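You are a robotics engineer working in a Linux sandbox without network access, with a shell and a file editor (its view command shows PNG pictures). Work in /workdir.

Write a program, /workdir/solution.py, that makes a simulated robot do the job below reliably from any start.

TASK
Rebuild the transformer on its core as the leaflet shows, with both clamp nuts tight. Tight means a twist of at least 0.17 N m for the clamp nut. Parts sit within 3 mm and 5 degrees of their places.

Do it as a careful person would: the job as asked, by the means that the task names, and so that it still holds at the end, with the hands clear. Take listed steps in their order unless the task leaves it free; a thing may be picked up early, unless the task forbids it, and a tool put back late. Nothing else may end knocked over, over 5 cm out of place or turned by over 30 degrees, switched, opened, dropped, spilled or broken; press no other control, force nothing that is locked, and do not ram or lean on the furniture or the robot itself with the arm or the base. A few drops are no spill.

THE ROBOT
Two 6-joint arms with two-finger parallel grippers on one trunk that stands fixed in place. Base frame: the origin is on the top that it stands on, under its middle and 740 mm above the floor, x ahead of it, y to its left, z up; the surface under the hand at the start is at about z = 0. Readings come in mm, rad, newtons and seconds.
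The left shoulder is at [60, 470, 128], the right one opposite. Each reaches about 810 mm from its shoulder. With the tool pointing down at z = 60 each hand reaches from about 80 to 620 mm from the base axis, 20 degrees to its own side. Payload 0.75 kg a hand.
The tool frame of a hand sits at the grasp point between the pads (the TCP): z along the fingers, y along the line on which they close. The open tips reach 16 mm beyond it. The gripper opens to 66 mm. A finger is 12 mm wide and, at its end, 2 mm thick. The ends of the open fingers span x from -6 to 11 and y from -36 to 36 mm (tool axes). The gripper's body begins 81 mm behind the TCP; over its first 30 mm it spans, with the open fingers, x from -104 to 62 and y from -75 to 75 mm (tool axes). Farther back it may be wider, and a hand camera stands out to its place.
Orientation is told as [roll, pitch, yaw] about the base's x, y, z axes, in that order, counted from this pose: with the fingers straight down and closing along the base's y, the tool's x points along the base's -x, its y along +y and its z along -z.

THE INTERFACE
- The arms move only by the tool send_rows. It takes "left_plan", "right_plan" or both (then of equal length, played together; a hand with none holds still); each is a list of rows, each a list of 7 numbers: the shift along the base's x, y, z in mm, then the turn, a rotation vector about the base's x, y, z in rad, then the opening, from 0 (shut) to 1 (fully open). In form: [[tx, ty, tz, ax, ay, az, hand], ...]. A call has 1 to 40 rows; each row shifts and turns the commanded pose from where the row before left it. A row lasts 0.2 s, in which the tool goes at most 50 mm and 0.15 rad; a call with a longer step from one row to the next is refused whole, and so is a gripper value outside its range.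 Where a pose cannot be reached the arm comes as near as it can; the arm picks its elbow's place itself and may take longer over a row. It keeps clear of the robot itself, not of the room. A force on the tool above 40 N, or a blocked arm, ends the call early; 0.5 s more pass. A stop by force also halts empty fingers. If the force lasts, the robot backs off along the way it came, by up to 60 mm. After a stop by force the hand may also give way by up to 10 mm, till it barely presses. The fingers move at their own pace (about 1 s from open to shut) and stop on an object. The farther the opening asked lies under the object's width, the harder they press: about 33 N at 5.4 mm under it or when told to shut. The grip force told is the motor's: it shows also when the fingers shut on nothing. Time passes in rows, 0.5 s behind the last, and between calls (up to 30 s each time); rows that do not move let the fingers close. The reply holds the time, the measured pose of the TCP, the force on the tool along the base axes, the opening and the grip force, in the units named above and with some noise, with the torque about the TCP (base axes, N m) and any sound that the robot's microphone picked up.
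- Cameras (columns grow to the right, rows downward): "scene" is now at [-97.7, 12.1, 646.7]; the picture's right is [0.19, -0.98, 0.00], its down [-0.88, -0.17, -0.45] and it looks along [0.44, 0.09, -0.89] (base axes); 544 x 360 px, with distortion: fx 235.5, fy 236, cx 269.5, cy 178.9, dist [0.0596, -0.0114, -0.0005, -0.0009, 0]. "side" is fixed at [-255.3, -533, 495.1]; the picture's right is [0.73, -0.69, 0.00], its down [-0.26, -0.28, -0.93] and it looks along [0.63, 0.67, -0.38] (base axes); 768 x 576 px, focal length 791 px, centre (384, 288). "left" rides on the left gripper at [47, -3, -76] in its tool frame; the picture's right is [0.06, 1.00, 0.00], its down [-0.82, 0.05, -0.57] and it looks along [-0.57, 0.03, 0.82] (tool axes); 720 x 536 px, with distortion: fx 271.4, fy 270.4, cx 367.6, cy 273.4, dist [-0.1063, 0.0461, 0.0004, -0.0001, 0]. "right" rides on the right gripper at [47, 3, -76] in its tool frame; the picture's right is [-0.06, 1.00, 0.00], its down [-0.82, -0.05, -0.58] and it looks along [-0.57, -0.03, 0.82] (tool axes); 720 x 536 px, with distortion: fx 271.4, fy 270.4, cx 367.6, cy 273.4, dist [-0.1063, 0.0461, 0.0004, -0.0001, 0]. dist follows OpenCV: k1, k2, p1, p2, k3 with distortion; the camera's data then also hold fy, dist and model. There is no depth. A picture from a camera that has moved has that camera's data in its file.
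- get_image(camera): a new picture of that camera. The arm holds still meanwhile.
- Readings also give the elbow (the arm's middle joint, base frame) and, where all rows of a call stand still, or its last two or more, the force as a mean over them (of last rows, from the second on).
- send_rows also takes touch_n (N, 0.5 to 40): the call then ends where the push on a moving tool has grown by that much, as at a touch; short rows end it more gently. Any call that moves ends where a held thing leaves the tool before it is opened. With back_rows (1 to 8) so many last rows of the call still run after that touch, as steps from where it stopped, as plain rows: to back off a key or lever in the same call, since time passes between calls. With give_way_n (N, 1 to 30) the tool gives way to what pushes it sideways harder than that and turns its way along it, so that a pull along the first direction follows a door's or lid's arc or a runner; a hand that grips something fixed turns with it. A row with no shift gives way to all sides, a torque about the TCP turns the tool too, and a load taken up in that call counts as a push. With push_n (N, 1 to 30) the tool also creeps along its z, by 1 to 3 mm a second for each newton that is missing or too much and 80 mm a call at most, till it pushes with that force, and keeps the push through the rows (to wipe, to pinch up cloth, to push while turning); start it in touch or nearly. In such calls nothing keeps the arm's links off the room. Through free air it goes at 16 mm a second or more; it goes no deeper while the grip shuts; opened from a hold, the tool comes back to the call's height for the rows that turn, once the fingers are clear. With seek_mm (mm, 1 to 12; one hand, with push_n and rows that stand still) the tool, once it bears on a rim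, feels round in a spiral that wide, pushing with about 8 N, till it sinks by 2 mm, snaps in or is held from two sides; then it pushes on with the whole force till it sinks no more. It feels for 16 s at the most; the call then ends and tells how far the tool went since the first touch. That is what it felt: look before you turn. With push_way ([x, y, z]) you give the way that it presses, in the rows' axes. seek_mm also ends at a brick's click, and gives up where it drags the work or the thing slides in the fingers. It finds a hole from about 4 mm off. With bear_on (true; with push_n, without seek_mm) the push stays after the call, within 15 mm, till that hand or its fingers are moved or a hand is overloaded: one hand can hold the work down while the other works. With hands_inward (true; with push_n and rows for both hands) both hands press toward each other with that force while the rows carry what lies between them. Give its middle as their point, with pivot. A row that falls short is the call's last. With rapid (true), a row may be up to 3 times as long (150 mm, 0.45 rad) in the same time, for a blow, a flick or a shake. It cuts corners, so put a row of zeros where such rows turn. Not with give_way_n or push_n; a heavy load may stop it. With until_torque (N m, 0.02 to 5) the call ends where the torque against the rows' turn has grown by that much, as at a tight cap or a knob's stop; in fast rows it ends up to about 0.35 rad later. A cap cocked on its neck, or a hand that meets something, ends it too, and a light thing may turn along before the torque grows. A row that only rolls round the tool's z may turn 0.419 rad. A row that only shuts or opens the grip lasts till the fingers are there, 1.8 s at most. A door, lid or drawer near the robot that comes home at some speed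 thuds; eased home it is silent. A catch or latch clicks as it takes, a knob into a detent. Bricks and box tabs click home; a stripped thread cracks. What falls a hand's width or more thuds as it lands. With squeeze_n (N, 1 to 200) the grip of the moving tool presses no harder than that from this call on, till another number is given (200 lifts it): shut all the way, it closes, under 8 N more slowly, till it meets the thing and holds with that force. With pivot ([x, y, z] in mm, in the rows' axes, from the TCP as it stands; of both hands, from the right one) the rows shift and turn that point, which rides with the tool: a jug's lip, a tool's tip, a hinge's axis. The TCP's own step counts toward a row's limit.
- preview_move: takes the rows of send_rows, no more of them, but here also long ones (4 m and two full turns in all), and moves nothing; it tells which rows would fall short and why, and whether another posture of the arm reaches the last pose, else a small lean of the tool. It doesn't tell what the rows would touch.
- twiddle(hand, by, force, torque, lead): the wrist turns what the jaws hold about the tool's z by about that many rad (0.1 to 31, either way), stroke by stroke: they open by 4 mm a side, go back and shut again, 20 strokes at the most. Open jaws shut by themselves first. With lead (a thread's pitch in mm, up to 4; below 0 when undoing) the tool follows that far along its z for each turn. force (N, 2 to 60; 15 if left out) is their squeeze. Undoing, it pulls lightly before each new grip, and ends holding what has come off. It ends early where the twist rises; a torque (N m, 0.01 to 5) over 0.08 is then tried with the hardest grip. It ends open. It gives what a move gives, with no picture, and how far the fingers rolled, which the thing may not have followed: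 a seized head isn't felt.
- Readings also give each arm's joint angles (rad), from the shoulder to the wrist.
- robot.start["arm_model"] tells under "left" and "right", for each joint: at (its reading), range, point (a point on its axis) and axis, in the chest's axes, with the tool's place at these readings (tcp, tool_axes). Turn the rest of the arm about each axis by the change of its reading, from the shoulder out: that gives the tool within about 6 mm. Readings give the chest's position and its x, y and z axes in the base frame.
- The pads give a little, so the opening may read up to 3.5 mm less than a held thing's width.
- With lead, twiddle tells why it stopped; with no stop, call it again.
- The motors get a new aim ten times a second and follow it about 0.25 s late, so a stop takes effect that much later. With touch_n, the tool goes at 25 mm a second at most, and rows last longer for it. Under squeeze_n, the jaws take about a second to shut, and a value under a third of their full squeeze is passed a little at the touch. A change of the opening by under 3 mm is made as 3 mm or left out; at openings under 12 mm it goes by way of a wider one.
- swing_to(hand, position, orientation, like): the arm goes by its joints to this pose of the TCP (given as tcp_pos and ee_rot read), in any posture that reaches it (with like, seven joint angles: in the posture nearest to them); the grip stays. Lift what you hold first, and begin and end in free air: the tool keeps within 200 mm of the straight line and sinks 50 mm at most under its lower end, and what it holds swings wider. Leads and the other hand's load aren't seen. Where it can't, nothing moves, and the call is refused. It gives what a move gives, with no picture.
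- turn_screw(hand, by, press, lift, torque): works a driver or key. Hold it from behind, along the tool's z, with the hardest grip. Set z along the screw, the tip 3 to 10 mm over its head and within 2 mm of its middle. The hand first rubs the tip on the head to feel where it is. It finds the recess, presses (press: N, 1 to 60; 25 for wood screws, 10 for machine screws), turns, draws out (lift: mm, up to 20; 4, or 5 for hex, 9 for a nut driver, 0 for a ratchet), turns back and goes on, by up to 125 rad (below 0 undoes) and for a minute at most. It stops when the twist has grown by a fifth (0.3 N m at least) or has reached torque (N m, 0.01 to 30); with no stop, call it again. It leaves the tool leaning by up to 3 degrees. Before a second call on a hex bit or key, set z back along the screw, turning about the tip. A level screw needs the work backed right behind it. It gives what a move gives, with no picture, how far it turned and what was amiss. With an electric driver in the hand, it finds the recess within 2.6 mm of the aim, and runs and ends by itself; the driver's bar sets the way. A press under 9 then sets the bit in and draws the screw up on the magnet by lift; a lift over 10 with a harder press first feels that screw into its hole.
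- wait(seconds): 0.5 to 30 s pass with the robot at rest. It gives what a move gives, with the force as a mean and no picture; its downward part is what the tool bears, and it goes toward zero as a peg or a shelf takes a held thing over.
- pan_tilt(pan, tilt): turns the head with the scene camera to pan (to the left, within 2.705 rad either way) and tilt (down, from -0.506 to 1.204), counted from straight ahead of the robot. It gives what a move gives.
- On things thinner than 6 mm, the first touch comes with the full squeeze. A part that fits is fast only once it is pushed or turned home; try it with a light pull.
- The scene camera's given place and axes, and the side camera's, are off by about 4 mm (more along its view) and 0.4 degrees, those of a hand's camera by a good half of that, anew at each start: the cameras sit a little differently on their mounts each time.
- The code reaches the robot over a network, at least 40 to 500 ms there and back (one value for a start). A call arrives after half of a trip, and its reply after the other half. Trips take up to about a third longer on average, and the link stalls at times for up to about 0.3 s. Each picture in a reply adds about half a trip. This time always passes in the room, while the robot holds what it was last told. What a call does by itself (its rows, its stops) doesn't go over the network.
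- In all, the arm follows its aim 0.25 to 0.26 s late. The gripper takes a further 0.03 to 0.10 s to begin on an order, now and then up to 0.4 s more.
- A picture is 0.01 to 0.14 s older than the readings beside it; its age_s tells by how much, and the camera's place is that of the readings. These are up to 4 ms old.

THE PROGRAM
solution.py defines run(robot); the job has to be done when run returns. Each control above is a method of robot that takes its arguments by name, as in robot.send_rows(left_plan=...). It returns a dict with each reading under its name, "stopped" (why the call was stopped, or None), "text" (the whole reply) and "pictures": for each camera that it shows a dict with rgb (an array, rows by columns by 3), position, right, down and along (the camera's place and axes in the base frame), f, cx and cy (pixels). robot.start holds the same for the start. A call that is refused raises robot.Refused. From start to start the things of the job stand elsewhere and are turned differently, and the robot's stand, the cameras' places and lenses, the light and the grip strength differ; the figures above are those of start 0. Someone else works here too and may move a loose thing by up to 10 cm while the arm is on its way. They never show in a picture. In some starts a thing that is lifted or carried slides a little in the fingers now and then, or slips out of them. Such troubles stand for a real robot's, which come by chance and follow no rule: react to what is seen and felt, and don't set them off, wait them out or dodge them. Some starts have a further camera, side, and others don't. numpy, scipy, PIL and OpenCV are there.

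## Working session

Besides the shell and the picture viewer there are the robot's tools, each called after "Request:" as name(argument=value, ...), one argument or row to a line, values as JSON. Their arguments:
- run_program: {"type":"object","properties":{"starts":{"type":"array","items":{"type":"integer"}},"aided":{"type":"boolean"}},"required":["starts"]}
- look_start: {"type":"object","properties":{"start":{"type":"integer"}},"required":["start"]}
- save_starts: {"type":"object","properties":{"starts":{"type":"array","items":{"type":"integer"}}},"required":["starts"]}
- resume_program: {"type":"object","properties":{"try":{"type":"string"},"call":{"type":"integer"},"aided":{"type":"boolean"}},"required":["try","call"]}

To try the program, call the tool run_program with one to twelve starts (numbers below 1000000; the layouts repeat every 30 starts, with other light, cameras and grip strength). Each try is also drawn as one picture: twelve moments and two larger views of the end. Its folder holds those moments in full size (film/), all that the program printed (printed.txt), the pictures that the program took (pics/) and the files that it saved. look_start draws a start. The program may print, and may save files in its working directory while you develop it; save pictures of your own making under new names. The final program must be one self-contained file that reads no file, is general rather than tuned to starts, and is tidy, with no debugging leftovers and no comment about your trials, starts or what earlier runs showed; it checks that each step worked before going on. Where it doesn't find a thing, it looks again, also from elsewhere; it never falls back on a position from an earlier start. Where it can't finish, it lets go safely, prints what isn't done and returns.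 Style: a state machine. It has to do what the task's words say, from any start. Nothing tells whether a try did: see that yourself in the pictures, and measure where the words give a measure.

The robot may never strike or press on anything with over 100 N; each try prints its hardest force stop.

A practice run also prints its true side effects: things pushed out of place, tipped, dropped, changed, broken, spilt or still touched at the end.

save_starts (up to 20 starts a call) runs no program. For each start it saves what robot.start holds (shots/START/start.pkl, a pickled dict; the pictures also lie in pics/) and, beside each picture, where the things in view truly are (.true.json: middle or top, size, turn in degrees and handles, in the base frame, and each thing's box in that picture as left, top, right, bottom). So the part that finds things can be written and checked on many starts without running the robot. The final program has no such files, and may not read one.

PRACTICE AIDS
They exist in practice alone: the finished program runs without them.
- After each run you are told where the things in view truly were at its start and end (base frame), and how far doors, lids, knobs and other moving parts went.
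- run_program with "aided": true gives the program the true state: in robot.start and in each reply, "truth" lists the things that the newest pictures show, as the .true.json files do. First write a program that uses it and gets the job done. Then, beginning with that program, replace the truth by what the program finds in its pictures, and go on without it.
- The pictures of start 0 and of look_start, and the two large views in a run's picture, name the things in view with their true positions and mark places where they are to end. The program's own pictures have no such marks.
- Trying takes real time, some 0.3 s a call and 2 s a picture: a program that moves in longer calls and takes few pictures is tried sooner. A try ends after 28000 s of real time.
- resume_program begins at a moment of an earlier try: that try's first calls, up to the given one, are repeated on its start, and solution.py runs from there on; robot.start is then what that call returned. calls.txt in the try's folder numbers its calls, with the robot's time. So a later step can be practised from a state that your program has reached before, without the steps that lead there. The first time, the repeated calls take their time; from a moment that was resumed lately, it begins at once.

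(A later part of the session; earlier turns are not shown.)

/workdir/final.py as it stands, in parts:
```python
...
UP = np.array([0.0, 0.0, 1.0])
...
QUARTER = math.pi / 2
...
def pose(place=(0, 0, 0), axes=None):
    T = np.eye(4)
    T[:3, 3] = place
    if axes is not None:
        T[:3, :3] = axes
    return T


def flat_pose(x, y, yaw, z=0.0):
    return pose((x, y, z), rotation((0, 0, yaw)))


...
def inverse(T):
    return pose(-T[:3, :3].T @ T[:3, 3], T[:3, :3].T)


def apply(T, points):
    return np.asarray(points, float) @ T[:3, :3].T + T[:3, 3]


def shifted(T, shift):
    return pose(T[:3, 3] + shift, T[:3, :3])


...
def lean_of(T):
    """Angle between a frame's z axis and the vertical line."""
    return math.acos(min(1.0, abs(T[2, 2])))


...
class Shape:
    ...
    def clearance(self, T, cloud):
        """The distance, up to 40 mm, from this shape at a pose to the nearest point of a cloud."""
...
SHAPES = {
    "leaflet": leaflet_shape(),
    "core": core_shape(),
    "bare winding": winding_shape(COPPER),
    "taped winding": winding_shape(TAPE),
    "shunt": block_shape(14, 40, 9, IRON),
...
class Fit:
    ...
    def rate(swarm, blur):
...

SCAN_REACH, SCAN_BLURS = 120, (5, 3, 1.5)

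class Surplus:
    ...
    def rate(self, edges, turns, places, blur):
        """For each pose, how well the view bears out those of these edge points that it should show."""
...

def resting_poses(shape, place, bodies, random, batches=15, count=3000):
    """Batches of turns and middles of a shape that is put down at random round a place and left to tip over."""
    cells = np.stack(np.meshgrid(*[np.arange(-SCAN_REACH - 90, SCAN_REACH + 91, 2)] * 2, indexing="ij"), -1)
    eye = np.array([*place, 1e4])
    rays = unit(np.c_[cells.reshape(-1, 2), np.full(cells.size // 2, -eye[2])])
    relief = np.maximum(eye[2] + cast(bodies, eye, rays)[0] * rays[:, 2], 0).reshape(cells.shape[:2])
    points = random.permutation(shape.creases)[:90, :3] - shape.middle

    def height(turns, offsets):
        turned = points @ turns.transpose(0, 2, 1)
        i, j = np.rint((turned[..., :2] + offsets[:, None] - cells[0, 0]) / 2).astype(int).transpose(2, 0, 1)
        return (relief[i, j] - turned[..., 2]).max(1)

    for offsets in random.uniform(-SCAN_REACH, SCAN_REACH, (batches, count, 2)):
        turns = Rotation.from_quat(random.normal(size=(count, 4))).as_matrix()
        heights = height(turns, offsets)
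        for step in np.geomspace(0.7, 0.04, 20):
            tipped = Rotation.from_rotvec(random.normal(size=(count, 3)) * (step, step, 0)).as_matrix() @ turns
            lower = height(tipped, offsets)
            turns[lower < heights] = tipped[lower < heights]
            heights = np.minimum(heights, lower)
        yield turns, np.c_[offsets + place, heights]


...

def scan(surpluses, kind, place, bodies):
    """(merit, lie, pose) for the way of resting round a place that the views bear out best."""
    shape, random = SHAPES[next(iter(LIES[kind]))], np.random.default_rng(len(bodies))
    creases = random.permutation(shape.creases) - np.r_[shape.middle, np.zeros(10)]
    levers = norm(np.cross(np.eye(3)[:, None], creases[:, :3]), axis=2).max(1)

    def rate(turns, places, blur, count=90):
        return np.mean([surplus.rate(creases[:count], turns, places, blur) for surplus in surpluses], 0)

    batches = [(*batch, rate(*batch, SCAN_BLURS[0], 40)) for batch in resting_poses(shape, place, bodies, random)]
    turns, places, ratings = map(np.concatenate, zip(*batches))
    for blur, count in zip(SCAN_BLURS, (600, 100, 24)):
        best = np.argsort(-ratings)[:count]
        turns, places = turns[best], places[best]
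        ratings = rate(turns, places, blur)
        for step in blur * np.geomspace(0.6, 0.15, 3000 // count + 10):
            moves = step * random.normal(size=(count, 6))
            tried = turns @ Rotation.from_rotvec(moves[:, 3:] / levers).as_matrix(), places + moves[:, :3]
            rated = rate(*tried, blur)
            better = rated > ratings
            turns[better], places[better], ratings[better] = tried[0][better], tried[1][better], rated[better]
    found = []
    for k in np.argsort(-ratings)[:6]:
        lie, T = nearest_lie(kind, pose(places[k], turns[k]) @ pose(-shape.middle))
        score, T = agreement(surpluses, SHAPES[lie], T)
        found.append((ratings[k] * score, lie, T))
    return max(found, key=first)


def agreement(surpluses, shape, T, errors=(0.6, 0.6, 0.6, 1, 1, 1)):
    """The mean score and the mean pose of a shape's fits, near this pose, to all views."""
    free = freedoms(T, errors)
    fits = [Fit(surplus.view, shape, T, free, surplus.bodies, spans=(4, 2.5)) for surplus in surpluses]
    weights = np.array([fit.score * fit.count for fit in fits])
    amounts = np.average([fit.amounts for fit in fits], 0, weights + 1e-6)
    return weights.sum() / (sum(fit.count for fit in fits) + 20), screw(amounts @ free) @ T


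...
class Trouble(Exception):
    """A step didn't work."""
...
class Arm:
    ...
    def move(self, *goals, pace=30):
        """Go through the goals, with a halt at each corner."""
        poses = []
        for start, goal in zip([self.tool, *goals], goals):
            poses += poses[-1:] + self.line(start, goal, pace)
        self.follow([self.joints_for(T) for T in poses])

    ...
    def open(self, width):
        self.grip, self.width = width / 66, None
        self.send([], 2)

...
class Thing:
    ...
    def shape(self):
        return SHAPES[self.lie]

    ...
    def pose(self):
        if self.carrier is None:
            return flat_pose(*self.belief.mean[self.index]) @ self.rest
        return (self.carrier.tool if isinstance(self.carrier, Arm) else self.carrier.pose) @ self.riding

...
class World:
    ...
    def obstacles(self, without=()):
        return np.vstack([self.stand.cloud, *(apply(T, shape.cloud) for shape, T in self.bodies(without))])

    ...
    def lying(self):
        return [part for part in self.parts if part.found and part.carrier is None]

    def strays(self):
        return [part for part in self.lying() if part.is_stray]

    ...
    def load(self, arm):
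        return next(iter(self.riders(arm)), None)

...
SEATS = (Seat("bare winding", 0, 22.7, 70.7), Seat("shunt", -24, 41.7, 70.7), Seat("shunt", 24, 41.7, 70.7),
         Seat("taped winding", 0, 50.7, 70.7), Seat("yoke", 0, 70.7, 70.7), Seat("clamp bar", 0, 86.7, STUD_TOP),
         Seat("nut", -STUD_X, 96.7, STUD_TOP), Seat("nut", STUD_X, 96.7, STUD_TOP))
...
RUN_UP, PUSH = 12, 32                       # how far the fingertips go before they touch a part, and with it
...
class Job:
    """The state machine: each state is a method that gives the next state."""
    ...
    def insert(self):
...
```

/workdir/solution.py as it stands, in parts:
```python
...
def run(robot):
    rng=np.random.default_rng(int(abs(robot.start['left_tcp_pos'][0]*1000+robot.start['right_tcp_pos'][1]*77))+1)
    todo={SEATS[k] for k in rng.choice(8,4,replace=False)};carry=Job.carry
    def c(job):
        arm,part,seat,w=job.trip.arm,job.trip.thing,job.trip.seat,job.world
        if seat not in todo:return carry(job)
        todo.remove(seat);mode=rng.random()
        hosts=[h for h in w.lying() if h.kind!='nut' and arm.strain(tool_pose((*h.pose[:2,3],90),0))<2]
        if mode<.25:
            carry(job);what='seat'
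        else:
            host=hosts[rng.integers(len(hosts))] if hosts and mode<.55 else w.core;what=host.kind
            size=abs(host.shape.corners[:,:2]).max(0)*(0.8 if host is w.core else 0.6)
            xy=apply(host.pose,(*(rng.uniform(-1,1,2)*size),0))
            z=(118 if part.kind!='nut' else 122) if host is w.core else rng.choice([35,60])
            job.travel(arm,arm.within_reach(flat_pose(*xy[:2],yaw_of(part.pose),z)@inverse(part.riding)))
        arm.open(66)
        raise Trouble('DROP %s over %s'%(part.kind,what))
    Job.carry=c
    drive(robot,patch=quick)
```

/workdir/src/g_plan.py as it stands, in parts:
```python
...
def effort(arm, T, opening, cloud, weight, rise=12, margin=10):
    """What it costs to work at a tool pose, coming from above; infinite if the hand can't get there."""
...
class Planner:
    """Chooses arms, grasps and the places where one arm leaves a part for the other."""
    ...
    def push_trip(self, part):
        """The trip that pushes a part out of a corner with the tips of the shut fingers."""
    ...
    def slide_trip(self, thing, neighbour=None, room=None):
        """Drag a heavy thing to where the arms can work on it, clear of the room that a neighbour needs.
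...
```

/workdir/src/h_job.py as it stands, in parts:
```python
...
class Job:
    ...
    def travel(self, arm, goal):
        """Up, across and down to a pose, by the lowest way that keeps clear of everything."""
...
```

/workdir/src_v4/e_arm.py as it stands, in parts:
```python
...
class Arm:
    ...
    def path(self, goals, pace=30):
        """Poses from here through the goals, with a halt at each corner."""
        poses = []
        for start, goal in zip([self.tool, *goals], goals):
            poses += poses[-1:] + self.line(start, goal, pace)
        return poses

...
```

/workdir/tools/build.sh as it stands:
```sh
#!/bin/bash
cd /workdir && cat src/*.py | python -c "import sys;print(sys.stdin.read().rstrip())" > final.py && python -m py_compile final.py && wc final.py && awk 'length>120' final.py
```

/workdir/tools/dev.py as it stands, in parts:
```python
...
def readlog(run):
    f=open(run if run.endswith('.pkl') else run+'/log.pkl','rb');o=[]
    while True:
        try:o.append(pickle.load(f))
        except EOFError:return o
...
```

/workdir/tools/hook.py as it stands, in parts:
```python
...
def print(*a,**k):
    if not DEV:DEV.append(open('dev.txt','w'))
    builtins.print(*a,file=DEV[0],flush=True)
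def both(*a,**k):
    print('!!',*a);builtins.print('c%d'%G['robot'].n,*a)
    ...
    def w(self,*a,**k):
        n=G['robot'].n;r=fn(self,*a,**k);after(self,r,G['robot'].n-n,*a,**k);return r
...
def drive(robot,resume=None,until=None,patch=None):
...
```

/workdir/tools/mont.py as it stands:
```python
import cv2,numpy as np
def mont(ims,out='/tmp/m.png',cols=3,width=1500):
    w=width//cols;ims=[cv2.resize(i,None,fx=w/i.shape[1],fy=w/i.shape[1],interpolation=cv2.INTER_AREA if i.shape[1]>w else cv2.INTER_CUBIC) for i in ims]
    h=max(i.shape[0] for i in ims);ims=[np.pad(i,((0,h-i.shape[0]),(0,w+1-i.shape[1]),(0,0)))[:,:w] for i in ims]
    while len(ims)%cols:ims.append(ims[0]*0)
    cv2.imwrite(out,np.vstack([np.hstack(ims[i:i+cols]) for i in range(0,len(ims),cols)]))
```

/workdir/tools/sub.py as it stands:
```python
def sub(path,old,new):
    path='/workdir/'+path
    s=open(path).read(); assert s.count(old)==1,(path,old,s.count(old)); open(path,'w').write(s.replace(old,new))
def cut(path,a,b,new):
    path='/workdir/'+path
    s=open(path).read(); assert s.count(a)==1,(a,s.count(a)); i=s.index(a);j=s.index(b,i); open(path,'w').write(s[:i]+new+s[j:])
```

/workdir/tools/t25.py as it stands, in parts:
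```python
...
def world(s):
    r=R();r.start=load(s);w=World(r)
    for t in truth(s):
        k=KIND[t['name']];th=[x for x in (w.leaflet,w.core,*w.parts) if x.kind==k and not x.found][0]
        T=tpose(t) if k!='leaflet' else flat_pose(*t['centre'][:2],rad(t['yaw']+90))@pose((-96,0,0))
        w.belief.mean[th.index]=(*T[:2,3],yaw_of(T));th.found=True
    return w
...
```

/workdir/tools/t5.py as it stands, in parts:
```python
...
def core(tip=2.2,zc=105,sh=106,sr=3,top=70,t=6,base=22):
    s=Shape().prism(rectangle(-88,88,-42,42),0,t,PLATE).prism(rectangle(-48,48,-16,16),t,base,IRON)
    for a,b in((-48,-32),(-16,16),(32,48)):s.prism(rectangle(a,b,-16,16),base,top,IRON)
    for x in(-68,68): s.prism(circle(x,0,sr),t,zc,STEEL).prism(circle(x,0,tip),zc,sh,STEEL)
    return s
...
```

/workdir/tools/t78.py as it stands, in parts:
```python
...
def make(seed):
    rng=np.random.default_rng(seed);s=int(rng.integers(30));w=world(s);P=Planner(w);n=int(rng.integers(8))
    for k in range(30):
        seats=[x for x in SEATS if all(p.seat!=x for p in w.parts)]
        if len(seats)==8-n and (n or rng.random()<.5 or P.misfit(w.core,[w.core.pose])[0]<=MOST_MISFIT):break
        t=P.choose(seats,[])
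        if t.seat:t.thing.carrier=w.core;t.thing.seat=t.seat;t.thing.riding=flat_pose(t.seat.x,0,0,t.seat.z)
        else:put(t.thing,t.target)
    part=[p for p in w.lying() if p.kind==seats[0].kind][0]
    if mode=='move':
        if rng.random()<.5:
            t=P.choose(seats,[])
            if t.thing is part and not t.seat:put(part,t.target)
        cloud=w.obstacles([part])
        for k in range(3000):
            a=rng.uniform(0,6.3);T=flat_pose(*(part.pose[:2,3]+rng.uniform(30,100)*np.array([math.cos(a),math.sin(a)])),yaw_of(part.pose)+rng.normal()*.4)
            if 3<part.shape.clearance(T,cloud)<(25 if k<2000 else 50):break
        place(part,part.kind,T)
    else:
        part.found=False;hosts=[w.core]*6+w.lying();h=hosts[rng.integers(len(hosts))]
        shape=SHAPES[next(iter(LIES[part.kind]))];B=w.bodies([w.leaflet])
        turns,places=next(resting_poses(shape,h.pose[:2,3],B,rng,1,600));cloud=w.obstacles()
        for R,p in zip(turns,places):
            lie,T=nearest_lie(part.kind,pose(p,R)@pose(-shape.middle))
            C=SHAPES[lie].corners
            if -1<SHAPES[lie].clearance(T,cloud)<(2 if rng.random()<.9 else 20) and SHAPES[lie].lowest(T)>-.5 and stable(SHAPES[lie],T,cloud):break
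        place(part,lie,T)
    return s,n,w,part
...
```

Request:
run_program(
  starts=[1,2,5,8,11,12],
  aided=true,
)

```text
start 1: the program ran to its end; ended at 1015 s after 603 calls; force stops 0; side effects: none; picture: runs/048_start1/film.png
truly, at the start (base frame, mm): transformer core middle [229.0, 151.0, 53.0], turned -100.0 degrees; bare winding middle [452.0, 261.0, 10.0], turned -57.0 degrees; taped winding middle [228.0, -154.0, 10.0], turned 176.0 degrees; iron yoke middle [361.0, 118.0, 8.0], turned 75.0 degrees; clamp bar middle [484.0, 21.0, 5.0], turned 116.0 degrees; small iron shunt middle [491.0, -163.0, 5.0], turned 134.0 degrees; small iron shunt middle [406.0, -157.0, 5.0], turned 158.0 degrees; clamp nut middle [400.0, -22.0, 7.0], turned -3.0 degrees; clamp nut middle [287.0, -83.0, 7.0], turned -119.0 degrees; leaflet middle [671.0, 47.0, 133.0], turned -89.0 degrees
truly, at the end (base frame, mm): transformer core middle [228.0, 151.0, 53.0], turned -100.0 degrees; bare winding middle [228.0, 151.0, 33.0], turned 80.0 degrees; taped winding middle [229.0, 151.0, 61.0], turned -100.0 degrees; iron yoke middle [230.0, 151.0, 79.0], turned 82.0 degrees; clamp bar middle [228.0, 150.0, 92.0], turned -100.0 degrees; small iron shunt middle [225.0, 127.0, 47.0], turned -100.0 degrees; small iron shunt middle [233.0, 175.0, 47.0], turned -100.0 degrees; clamp nut middle [240.0, 218.0, 109.0], turned 38.0 degrees; clamp nut middle [217.0, 84.0, 109.0], turned 131.0 degrees; battery cell middle [363.0, -869.0, 39.0], turned -90.0 degrees
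c36 CARRY: DROP bare winding over yoke
c51 scan v029 bare winding [358 127] -> bare winding 0.199 [373 127  24] tilt 20 truth ([385.0, 119.0, 24.0], 20)
c106 TAKE: the shunt isn't where it was
c293 CARRY: DROP yoke over seat
c308 scan v112 yoke [222 159] -> yoke 0.140 [222 159  79] tilt 2 truth ([230.0, 151.0, 79.0], 0)
c341 CARRY: DROP clamp bar over core
c356 scan v124 clamp bar [212 332] -> clamp bar 0.197 [210 333   3] tilt 1 truth ([222.0, 326.0, 5.0], 0)
c426 CARRY: DROP nut over core
c441 scan v151 nut [165 172] -> nut upside down 0.058 [161 173  13] tilt 24 truth ([171.0, 166.0, 12.0], 90)
c441 IDENTIFY: the nut can't be made out
c456 scan v157 nut [165 172] -> nut on edge 0.066 [162 172  12] tilt 6 truth ([171.0, 166.0, 12.0], 90)
c456 IDENTIFY: the nut can't be made out
c471 scan v163 nut [195 166] -> nut on edge 0.101 [164 173  12] tilt 2 truth ([171.0, 166.0, 12.0], 90)
c502 scan v173 nut [ 90 120] -> nut 0.232 [ 92 120   7] tilt 0 truth ([98.0, 116.0, 7.0], 0)
c603 Done: all parts are seated and both nuts are tight.
real 838 s

start 2: the program ran to its end; ended at 944 s after 565 calls; force stops 0; side effects: none; picture: runs/048_start2/film.png
truly, at the start (base frame, mm): transformer core middle [299.0, 0.0, 53.0], turned -21.0 degrees; bare winding middle [289.0, 270.0, 10.0], turned 90.0 degrees; taped winding middle [325.0, -157.0, 10.0], turned 153.0 degrees; iron yoke middle [413.0, 276.0, 8.0], turned 43.0 degrees; clamp bar middle [464.0, 48.0, 5.0], turned -84.0 degrees; small iron shunt middle [317.0, -267.0, 5.0], turned -66.0 degrees; small iron shunt middle [514.0, -195.0, 5.0], turned -131.0 degrees; clamp nut middle [335.0, 198.0, 7.0], turned -46.0 degrees; clamp nut middle [233.0, -109.0, 7.0], turned -4.0 degrees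; leaflet middle [654.0, 57.0, 133.0], turned -88.0 degrees
truly, at the end (base frame, mm): transformer core middle [299.0, -2.0, 53.0], turned -22.0 degrees; bare winding middle [299.0, -2.0, 33.0], turned 158.0 degrees; taped winding middle [299.0, -1.0, 61.0], turned 158.0 degrees; iron yoke middle [298.0, -3.0, 79.0], turned -21.0 degrees; clamp bar middle [299.0, -2.0, 92.0], turned 159.0 degrees; small iron shunt middle [277.0, 7.0, 47.0], turned 159.0 degrees; small iron shunt middle [322.0, -11.0, 47.0], turned 158.0 degrees; clamp nut middle [236.0, 23.0, 109.0], turned -34.0 degrees; clamp nut middle [362.0, -27.0, 109.0], turned -6.0 degrees
c149 CARRY: DROP taped winding over seat
c164 scan v075 taped winding [299  -4] -> taped winding on edge 0.010 [316  44  42] tilt 19 truth ([299.0, 0.0, 61.0], 0)
c167 TAKE: the yoke isn't where it was
c236 CARRY: DROP clamp bar over core
c251 scan v101 clamp bar [268  36] -> clamp bar 0.147 [273  78  52] tilt 37 truth ([275.0, 80.0, 52.0], 37)
c321 CARRY: DROP nut over core
c336 scan v128 nut [410 135] -> nut upside down 0.219 [414 136   6] tilt 1 truth ([416.0, 139.0, 7.0], 180)
c367 scan v138 nut [408 142] -> nut on edge 0.115 [407 142  11] tilt 6 truth ([408.0, 146.0, 12.0], 90)
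c400 scan v148 nut [410 140] -> nut 0.213 [411 139   7] tilt 4 truth ([412.0, 142.0, 7.0], 0)
c474 CARRY: DROP nut over core
c489 scan v178 nut [260  10] -> nut 0.161 [254   7 103] tilt 0 truth ([256.0, 9.0, 104.0], 0)
c565 Done: all parts are seated and both nuts are tight.
real 754 s

start 5: the program ran to its end; ended at 1572 s after 707 calls; force stops 0; side effects: none; picture: runs/048_start5/film.png
truly, at the start (base frame, mm): transformer core middle [391.0, 15.0, 53.0], turned 81.0 degrees; bare winding middle [419.0, 222.0, 10.0], turned 86.0 degrees; taped winding middle [202.0, -103.0, 10.0], turned -105.0 degrees; iron yoke middle [290.0, 232.0, 8.0], turned 137.0 degrees; clamp bar middle [523.0, 203.0, 5.0], turned 93.0 degrees; small iron shunt middle [284.0, -103.0, 5.0], turned 82.0 degrees; small iron shunt middle [358.0, -303.0, 5.0], turned 152.0 degrees; clamp nut middle [223.0, 62.0, 7.0], turned -82.0 degrees; clamp nut middle [419.0, -242.0, 7.0], turned -168.0 degrees; leaflet middle [605.0, -137.0, 133.0], turned -87.0 degrees
truly, at the end (base frame, mm): transformer core middle [369.0, 36.0, 53.0], turned 84.0 degrees; bare winding middle [368.0, 37.0, 33.0], turned 84.0 degrees; taped winding middle [369.0, 37.0, 61.0], turned 84.0 degrees; iron yoke middle [369.0, 35.0, 79.0], turned 84.0 degrees; clamp bar middle [369.0, 37.0, 92.0], turned -96.0 degrees; small iron shunt middle [366.0, 13.0, 47.0], turned 84.0 degrees; small iron shunt middle [371.0, 60.0, 47.0], turned 84.0 degrees; clamp nut middle [361.0, -31.0, 109.0], turned -45.0 degrees; clamp nut middle [376.0, 104.0, 109.0], turned 0.0 degrees; leaflet middle [605.0, -137.0, 133.0], turned -87.0 degrees
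c46 CARRY: the part slipped out of the fingers
c61 scan v038 bare winding [420 215] -> bare winding 0.286 [420 213   9] tilt 0 truth ([425.0, 215.0, 10.0], 0)
c63 TAKE: the bare winding isn't where it was
c78 scan v046 bare winding [413 224] -> bare winding 0.260 [458 282   9] tilt 0 truth ([462.0, 284.0, 10.0], 0)
c124 CARRY: DROP shunt over core
c139 scan v073 shunt [200 -60] -> shunt on edge 0.008 [200 -97  20] tilt 65 truth ([284.0, -103.0, 5.0], 0)
c139 IDENTIFY: the shunt can't be made out
c154 scan v084 shunt [202 -60] -> shunt on edge 0.023 [321   9  16] tilt 42 truth ([284.0, -103.0, 5.0], 0)
c154 IDENTIFY: the shunt can't be made out
c169 scan v090 shunt [390  15] -> shunt on edge 0.151 [489 -35   6] tilt 2 truth ([495.0, -34.0, 7.0], 90)
c201 scan v105 shunt [ 345 -140] -> shunt 0.247 [ 345 -139    5] tilt 1 truth ([350.0, -139.0, 5.0], 0)
c248 SET_DOWN: the part slipped out of the fingers
c263 scan v131 shunt [ 342 -295] -> shunt on edge 0.233 [ 339 -292    8] tilt 3 truth ([345.0, -292.0, 7.0], 90)
c294 scan v146 shunt [ 305 -242] -> shunt 0.260 [ 305 -240    5] tilt 2 truth ([358.0, -303.0, 5.0], 0)
c454 CARRY: DROP clamp bar over core
c469 scan v204 clamp bar [250  40] -> clamp bar 0.234 [252  42   4] tilt 0 truth ([257.0, 42.0, 5.0], 0)
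c534 CARRY: DROP nut over core
c549 scan v231 nut [645 238] -> nut on edge 0.053 [639 235  14] tilt 39 truth ([647.0, 239.0, 12.0], 90)
c549 IDENTIFY: the nut can't be made out
c564 scan v237 nut [645 238] -> nut upside down 0.050 [641 234  14] tilt 30 truth ([647.0, 239.0, 12.0], 90)
c564 IDENTIFY: the nut can't be made out
c579 scan v243 nut [360  43] -> nut on edge 0.020 [483  34   7] tilt 44 truth ([223.0, 62.0, 7.0], 0)
c591 scan v249 nut [648 238] -> nut on edge 0.102 [644 234  10] tilt 9 truth ([647.0, 239.0, 12.0], 90)
c623 scan v259 nut [510 260] -> nut 0.241 [511 260   7] tilt 0 truth ([514.0, 262.0, 7.0], 0)
c707 Done: all parts are seated and both nuts are tight.
real 1346 s

start 8: the program ran to its end; ended at 832 s after 496 calls; force stops 0; side effects: none; picture: runs/048_start8/film.png
truly, at the start (base frame, mm): transformer core middle [360.0, 44.0, 53.0], turned -93.0 degrees; bare winding middle [376.0, 274.0, 10.0], turned 159.0 degrees; taped winding middle [216.0, -112.0, 10.0], turned -54.0 degrees; iron yoke middle [254.0, 190.0, 8.0], turned -26.0 degrees; clamp bar middle [477.0, 46.0, 5.0], turned -89.0 degrees; small iron shunt middle [274.0, 97.0, 5.0], turned 153.0 degrees; small iron shunt middle [309.0, -76.0, 5.0], turned 81.0 degrees; clamp nut middle [364.0, -88.0, 7.0], turned 2.0 degrees; clamp nut middle [475.0, -121.0, 7.0], turned 12.0 degrees; leaflet middle [632.0, 119.0, 133.0], turned -85.0 degrees
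truly, at the end (base frame, mm): transformer core middle [359.0, 43.0, 53.0], turned -93.0 degrees; bare winding middle [360.0, 43.0, 33.0], turned 87.0 degrees; taped winding middle [360.0, 44.0, 61.0], turned 87.0 degrees; iron yoke middle [359.0, 43.0, 79.0], turned -93.0 degrees; clamp bar middle [359.0, 44.0, 92.0], turned -93.0 degrees; small iron shunt middle [358.0, 20.0, 47.0], turned 87.0 degrees; small iron shunt middle [361.0, 67.0, 47.0], turned -93.0 degrees; clamp nut middle [363.0, 111.0, 109.0], turned -86.0 degrees; clamp nut middle [355.0, -25.0, 109.0], turned 76.0 degrees
c33 CARRY: DROP bare winding over seat
c48 scan v036 bare winding [365  38] -> bare winding on end 0.006 [404  41  36] tilt 4 truth ([360.0, 44.0, 33.0], 0)
c186 CARRY: DROP taped winding over seat
c201 scan v082 taped winding [364  39] -> taped winding on end 0.015 [344  38  63] tilt 32 truth ([360.0, 44.0, 61.0], 0)
c273 CARRY: DROP clamp bar over core
c288 scan v107 clamp bar [270   0] -> clamp bar 0.249 [272   1   5] tilt 0 truth ([268.0, 4.0, 5.0], 0)
c412 CARRY: DROP nut over core
c427 scan v152 nut [356  27] -> nut 0.131 [363  28 104] tilt 3 truth ([359.0, 32.0, 104.0], 0)
c496 Done: all parts are seated and both nuts are tight.
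real 660 s

start 11: the program ran to its end; ended at 1126 s after 641 calls; force stops 0; side effects: none; picture: runs/048_start11/film.png
truly, at the start (base frame, mm): transformer core middle [199.0, 36.0, 53.0], turned 120.0 degrees; bare winding middle [382.0, 316.0, 10.0], turned 123.0 degrees; taped winding middle [326.0, -166.0, 10.0], turned -19.0 degrees; iron yoke middle [159.0, 230.0, 8.0], turned -133.0 degrees; clamp bar middle [332.0, -13.0, 5.0], turned 80.0 degrees; small iron shunt middle [242.0, -148.0, 5.0], turned -71.0 degrees; small iron shunt middle [357.0, 113.0, 5.0], turned -179.0 degrees; clamp nut middle [397.0, -53.0, 7.0], turned -139.0 degrees; clamp nut middle [433.0, -239.0, 7.0], turned -33.0 degrees; leaflet middle [614.0, 60.0, 133.0], turned -92.0 degrees
truly, at the end (base frame, mm): transformer core middle [199.0, 35.0, 53.0], turned 119.0 degrees; bare winding middle [198.0, 35.0, 33.0], turned 119.0 degrees; taped winding middle [199.0, 34.0, 61.0], turned -61.0 degrees; iron yoke middle [198.0, 35.0, 79.0], turned -62.0 degrees; clamp bar middle [199.0, 34.0, 92.0], turned 118.0 degrees; small iron shunt middle [186.0, 56.0, 47.0], turned -61.0 degrees; small iron shunt middle [210.0, 14.0, 47.0], turned 119.0 degrees; clamp nut middle [166.0, 94.0, 109.0], turned 15.0 degrees; clamp nut middle [231.0, -25.0, 109.0], turned 48.0 degrees
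c69 CARRY: DROP shunt over yoke
c84 scan v042 shunt [148 258] -> shunt 0.188 [151 257  15] tilt 30 truth ([144.0, 257.0, 13.0], 150)
c192 CARRY: DROP taped winding over core
c207 scan v081 taped winding [227  46] -> taped winding on edge 0.181 [233 108  29] tilt 0 truth ([229.0, 110.0, 29.0], 90)
c238 scan v091 taped winding [288 138] -> taped winding 0.308 [287 136  10] tilt 0 truth ([229.0, 110.0, 29.0], 90)
c311 CARRY: the part slipped out of the fingers
c326 scan v130 clamp bar [332 -15] -> clamp bar 0.264 [332 -17   4] tilt 0 truth ([330.0, -14.0, 5.0], 0)
c444 CARRY: DROP nut over core
c459 scan v175 nut [  28 -115] -> nut upside down 0.244 [  28 -115    8] tilt 2 truth ([29.0, -116.0, 7.0], 180)
c471 SET_DOWN: the part slipped out of the fingers
c486 scan v183 nut [  10 -112] -> nut upside down 0.246 [  12 -113    7] tilt 2 truth ([29.0, -116.0, 7.0], 180)
c518 scan v193 nut [  70 -122] -> nut on edge 0.156 [  71 -121   12] tilt 1 truth ([72.0, -122.0, 12.0], 90)
c573 scan v207 nut [  72 -122] -> nut 0.220 [  72 -120    7] tilt 2 truth ([72.0, -121.0, 7.0], 0)
c641 Done: all parts are seated and both nuts are tight.
real 968 s

start 12: the program ran to its end; ended at 883 s after 555 calls; force stops 0; side effects: none; picture: runs/048_start12/film.png
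truly, at the start (base frame, mm): transformer core middle [417.0, 37.0, 53.0], turned -81.0 degrees; bare winding middle [275.0, 84.0, 10.0], turned 51.0 degrees; taped winding middle [433.0, -151.0, 10.0], turned 69.0 degrees; iron yoke middle [255.0, -22.0, 8.0], turned 28.0 degrees; clamp bar middle [427.0, 293.0, 5.0], turned -27.0 degrees; small iron shunt middle [468.0, -219.0, 5.0], turned 104.0 degrees; small iron shunt middle [316.0, -128.0, 5.0], turned 39.0 degrees; clamp nut middle [512.0, 131.0, 7.0], turned -25.0 degrees; clamp nut middle [533.0, -59.0, 7.0], turned 160.0 degrees; leaflet middle [670.0, 44.0, 133.0], turned -91.0 degrees
truly, at the end (base frame, mm): transformer core middle [373.0, 105.0, 53.0], turned -103.0 degrees; bare winding middle [373.0, 105.0, 33.0], turned 77.0 degrees; taped winding middle [373.0, 105.0, 61.0], turned -103.0 degrees; iron yoke middle [373.0, 105.0, 79.0], turned 77.0 degrees; clamp bar middle [374.0, 104.0, 92.0], turned -103.0 degrees; small iron shunt middle [378.0, 127.0, 47.0], turned 77.0 degrees; small iron shunt middle [368.0, 81.0, 47.0], turned 77.0 degrees; clamp nut middle [358.0, 38.0, 109.0], turned -37.0 degrees; clamp nut middle [388.0, 171.0, 109.0], turned -145.0 degrees
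c68 CARRY: DROP bare winding over core
c83 scan v042 bare winding [455 102] -> bare winding 0.164 [392  90  79] tilt 0 truth ([385.0, 93.0, 81.0], 0)
c172 CARRY: DROP shunt over core
c187 scan v071 shunt [238  62] -> shunt 0.224 [241  63   5] tilt 1 truth ([235.0, 65.0, 5.0], 0)
c371 CARRY: DROP clamp bar over seat
c386 scan v143 clamp bar [380 102] -> clamp bar 0.196 [381 100  91] tilt 2 truth ([374.0, 104.0, 92.0], 0)
c400 CARRY: DROP nut over core
c415 scan v151 nut [388  93] -> nut 0.187 [389  92 104] tilt 1 truth ([382.0, 95.0, 104.0], 0)
c555 Done: all parts are seated and both nuts are tight.
real 705 s
```

```bash
cd /workdir && cp final.py solution.py.next && python - <<'EOF'
import sys; sys.path.insert(0,'tools')
from mont import mont
import cv2
mont([cv2.imread('runs/048_start%s_scan.jpg'%k) for k in ('1/v151','1/v163','5/v231','5/v249')],cols=2,width=1500)
EOF
ls runs/048_start1/ck*IDENT* runs/048_start1/ck*SEARCH* runs/048_start5/ck*IDENT* runs/048_start5/ck*SEARCH*
```

```text
runs/048_start1/ck298_SEARCH.pkl
runs/048_start1/ck346_IDENTIFY.pkl
runs/048_start1/ck41_SEARCH.pkl
runs/048_start1/ck431_IDENTIFY.pkl
runs/048_start1/ck446_IDENTIFY.pkl
runs/048_start1/ck461_SEARCH.pkl
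runs/048_start1/ck492_IDENTIFY.pkl
runs/048_start5/ck129_IDENTIFY.pkl
runs/048_start5/ck144_IDENTIFY.pkl
runs/048_start5/ck159_SEARCH.pkl
runs/048_start5/ck191_IDENTIFY.pkl
runs/048_start5/ck253_IDENTIFY.pkl
runs/048_start5/ck284_IDENTIFY.pkl
runs/048_start5/ck459_IDENTIFY.pkl
runs/048_start5/ck51_IDENTIFY.pkl
runs/048_start5/ck539_IDENTIFY.pkl
runs/048_start5/ck554_IDENTIFY.pkl
runs/048_start5/ck569_SEARCH.pkl
runs/048_start5/ck581_IDENTIFY.pkl
runs/048_start5/ck613_IDENTIFY.pkl
runs/048_start5/ck68_SEARCH.pkl
```

View /tmp/m.png

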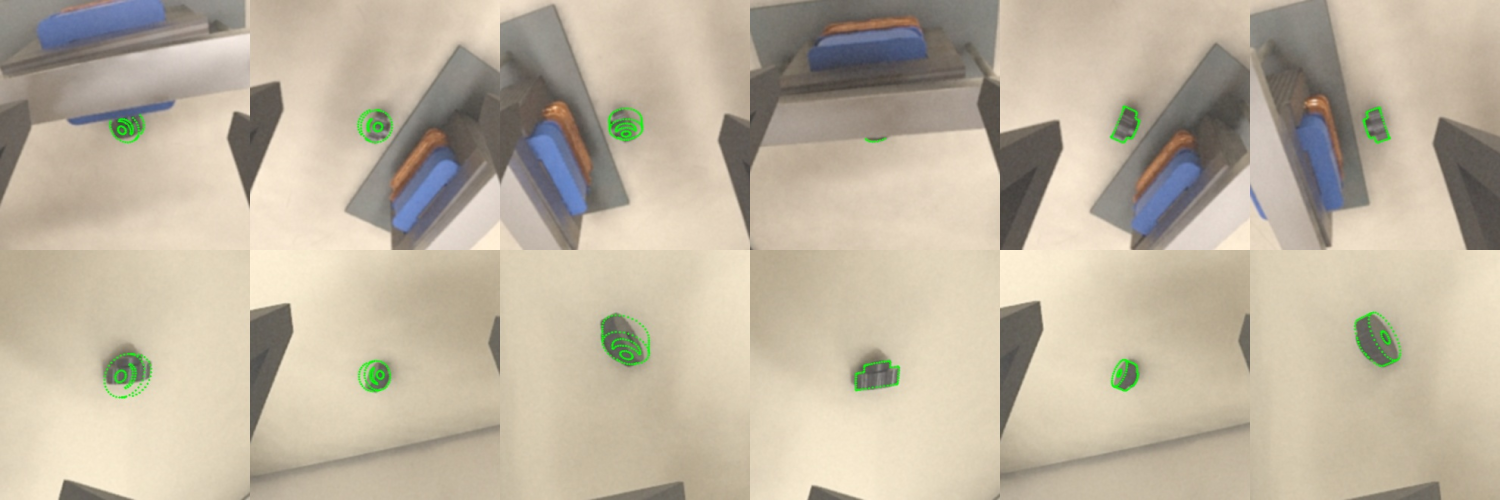

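```bash
cd /workdir/tools && cp ../final.py ../solution.py && python - <<'EOF'
from sub import *
S='src/c_zscan.py'
sub(S,'SCAN_REACH, SCAN_BLURS = 120, (5, 3, 1.5)','SCAN_REACH, CLOSE_REACH, SCAN_BLURS = 120, 8, (5, 3, 1.5)')
sub(S,'def resting_poses(shape, place, bodies, random, batches=15, count=3000):','def resting_poses(shape, place, reach, bodies, random, count=3000):')
sub(S,'np.arange(-SCAN_REACH - 90, SCAN_REACH + 91, 2)','np.arange(-reach - 90, reach + 91, 2)')
sub(S,'random.uniform(-SCAN_REACH, SCAN_REACH, (batches, count, 2))','random.uniform(-reach, reach, (reach // 8, count, 2))')
sub(S,'def scan(surpluses, kind, place, bodies):','def best_rest(surpluses, kind, place, reach, bodies):')
sub(S,'''    batches = [(*batch, rate(*batch, SCAN_BLURS[0], 40)) for batch in resting_poses(shape, place, bodies, random)]
    turns, places, ratings = map(np.concatenate, zip(*batches))
    for blur, count in zip(SCAN_BLURS, (600, 100, 24)):
''','''    blurs = SCAN_BLURS[reach == CLOSE_REACH:]
    batches = [(*batch, rate(*batch, blurs[0], 40)) for batch in resting_poses(shape, place, reach, bodies, random)]
    turns, places, ratings = map(np.concatenate, zip(*batches))
    for blur, count in zip(blurs, (600, 100, 24)):
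''')
sub(S,'''def agreement(''','''def scan(surpluses, kind, place, bodies):
    """Like best_rest: first far and wide, then once more close to what was found."""
    _, lie, T = wide = best_rest(surpluses, kind, place, SCAN_REACH, bodies)
    return max(wide, best_rest(surpluses, kind, apply(T, SHAPES[lie].middle)[:2], CLOSE_REACH, bodies), key=first)


def agreement(''')
sub('tools/t78.py',"resting_poses(shape,h.pose[:2,3],B,rng,1,600)","resting_poses(shape,h.pose[:2,3],120,B,rng,600)")
EOF
cat > t82.py <<'EOF'
"""Replays logged scans up to the call of scan(), and keeps its arguments."""
from lib import *
import lib,time,os
class Stop(Exception):pass
class Replay:
    Refused=Stop
    def __init__(s,L,n):s.L=L;s.n=n
    def __getattr__(s,k):
        def call(**kw):
            s.n+=1;assert s.L[s.n][0]==k,(k,s.L[s.n][0]);return s.L[s.n][2]
        return call
def cases(run,cks):
    L=[x for x in readlog('/workdir/runs/'+run) if x[0]!='note']
    for ck in cks:
        job,n=pickle.load(open(glob.glob('/workdir/runs/%s/ck%s_*.pkl'%(run,ck))[0],'rb'));r=Replay(L,n);job.world.robot=r
        for a in job.world.arms:a.robot=r
        got=[]
        def grab(*a):got.append(a);raise Stop
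        real,lib.scan=lib.scan,grab
        try:getattr(job,job.state.name.lower())()
        except Stop:pass
        lib.scan=real
        yield ck,got[0]
def show(r):return '%s %.3f %s t%.0f'%(r[1],r[0],apply(r[2],SHAPES[r[1]].middle).round().astype(int),np.degrees(lean_of(r[2])))
if __name__=='__main__':
    for ck,(S,kind,place,B) in cases(sys.argv[1],sys.argv[2:]):
        t0=time.time();w=best_rest(S,kind,place,SCAN_REACH,B);t1=time.time();c=best_rest(S,kind,apply(w[2],SHAPES[w[1]].middle)[:2],CLOSE_REACH,B)
        print(sys.argv[1],ck,show(w),'|',show(c),'%.0f+%.0fs'%(t1-t0,time.time()-t1),flush=True)
EOF
export OMP_NUM_THREADS=1 OPENBLAS_NUM_THREADS=1; (timeout 400 python t82.py 048_start1 431 446 461 492 41 > /tmp/s0.txt 2>&1 &) ; timeout 400 python t82.py 048_start5 539 554 569 581 129 144 > /tmp/s1.txt 2>&1; cat /tmp/s0.txt /tmp/s1.txt
```

```text
048_start1 431 nut upside down 0.058 [161 173  13] t24 | nut on edge 0.102 [164 172  12] t2 7+2s
048_start1 446 nut on edge 0.066 [162 172  12] t6 | nut on edge 0.100 [164 172  12] t3 7+2s
048_start1 461 nut on edge 0.101 [164 173  12] t2 | nut on edge 0.109 [164 172  12] t1 7+2s
048_start1 492 nut 0.232 [ 92 120   7] t0 | nut 0.226 [ 92 120   7] t2 7+2s
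048_start1 41 bare winding 0.199 [373 127  24] t20 | bare winding 0.193 [373 127  24] t20 7+2s
048_start5 539 nut on edge 0.053 [639 235  14] t39 | nut on edge 0.121 [643 236  13] t2 7+2s
048_start5 554 nut upside down 0.050 [641 234  14] t30 | nut on edge 0.092 [644 235  10] t2 7+2s
048_start5 569 nut on edge 0.020 [483  34   7] t44 | nut on edge 0.025 [491  37  14] t38 7+2s
048_start5 581 nut on edge 0.102 [644 234  10] t9 | nut on edge 0.101 [643 236  13] t2 7+2s
048_start5 129 shunt on edge 0.008 [200 -97  20] t65 | shunt 0.010 [ 199 -100   16] t59 7+2s
048_start5 144 shunt on edge 0.023 [321   9  16] t42 | shunt on edge 0.036 [325  12  18] t11 7+2s
```

```bash
cd /workdir/tools && cat > t83.py <<'EOF'
"""Test of the rarer moves: push, dragging a partly built core, parts in the winding's window or on the plate."""
import sys; sys.path.insert(0,'/workdir/tools')
from hook import *
import hook,builtins
def run(robot):
    rng=np.random.default_rng(int(abs(robot.start['left_tcp_pos'][0]*1000+robot.start['right_tcp_pos'][1]*77))+2)
    todo=dict(push=int(rng.integers(8)),drag=int(rng.integers(1,8)),window=int(rng.integers(1,3)),plate=int(rng.choice([6,7])))
    todo['plate2']=3-todo['window']
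    carry,choose=Job.carry,Planner.choose
    def due(k,n):
        if todo.get(k)==n:del todo[k];return True
    def c(job):
        arm,part,seat,w=job.trip.arm,job.trip.thing,job.trip.seat,job.world;n=SEATS.index(seat);G_=inverse(part.riding);cloud=w.obstacles([part])
        h=w.parts[1];opts=[]
        if due('window',n):
            what='window'
            opts=[h.pose@flat_pose(0,0,k*QUARTER+rng.normal()*.1,24)@pose((0,rng.uniform(6,10),0)) for k in rng.permutation(4)]
        elif due('plate',n) or due('plate2',n):
            what='plate'
            opts=[w.core.pose@flat_pose(rng.choice([-1,1])*rng.uniform(35,80),rng.choice([-1,1])*rng.uniform(25,42),rng.uniform(0,6.3),z) for z in np.linspace(14,110,300)]
        for T in opts:
            if effort(arm,T@G_,job.trip.grasp.opening,cloud,0)<4 and part.shape.clearance(T,cloud)>3:
                job.travel(arm,shifted(T@G_,40*UP));arm.move(shifted(T@G_,10*UP));arm.move(T@G_);arm.open(job.trip.grasp.opening)
                raise Trouble('DROP %s over %s from %.0f'%(part.kind,what,T[2,3]))
        return carry(job)
    def ch(P,seats,slack):
        w=P.world;n=8-len(seats)
        if not w.strays() and due('push',n):
            t=P.push_trip([p for p in w.lying() if p.kind==seats[0].kind][0]);both('FORCED PUSH',bool(t))
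            if t:return t
        if not w.strays() and due('drag',n):
            for side in rng.permutation([1,-1]):
                t=P.slide_trip(w.core,w.leaflet,apply(w.core.pose,[(x,side*20,3) for x in range(-80,81,10)]));both('FORCED DRAG',n,t and t.thing.kind)
                if t and t.thing is w.core:return t
        return choose(P,seats,slack)
    Job.carry=c;Planner.choose=ch
    drive(robot,patch=quick)
EOF
./build.sh; cp t83.py ../solution.py
```

```text
  2311  14230 115697 final.py
```

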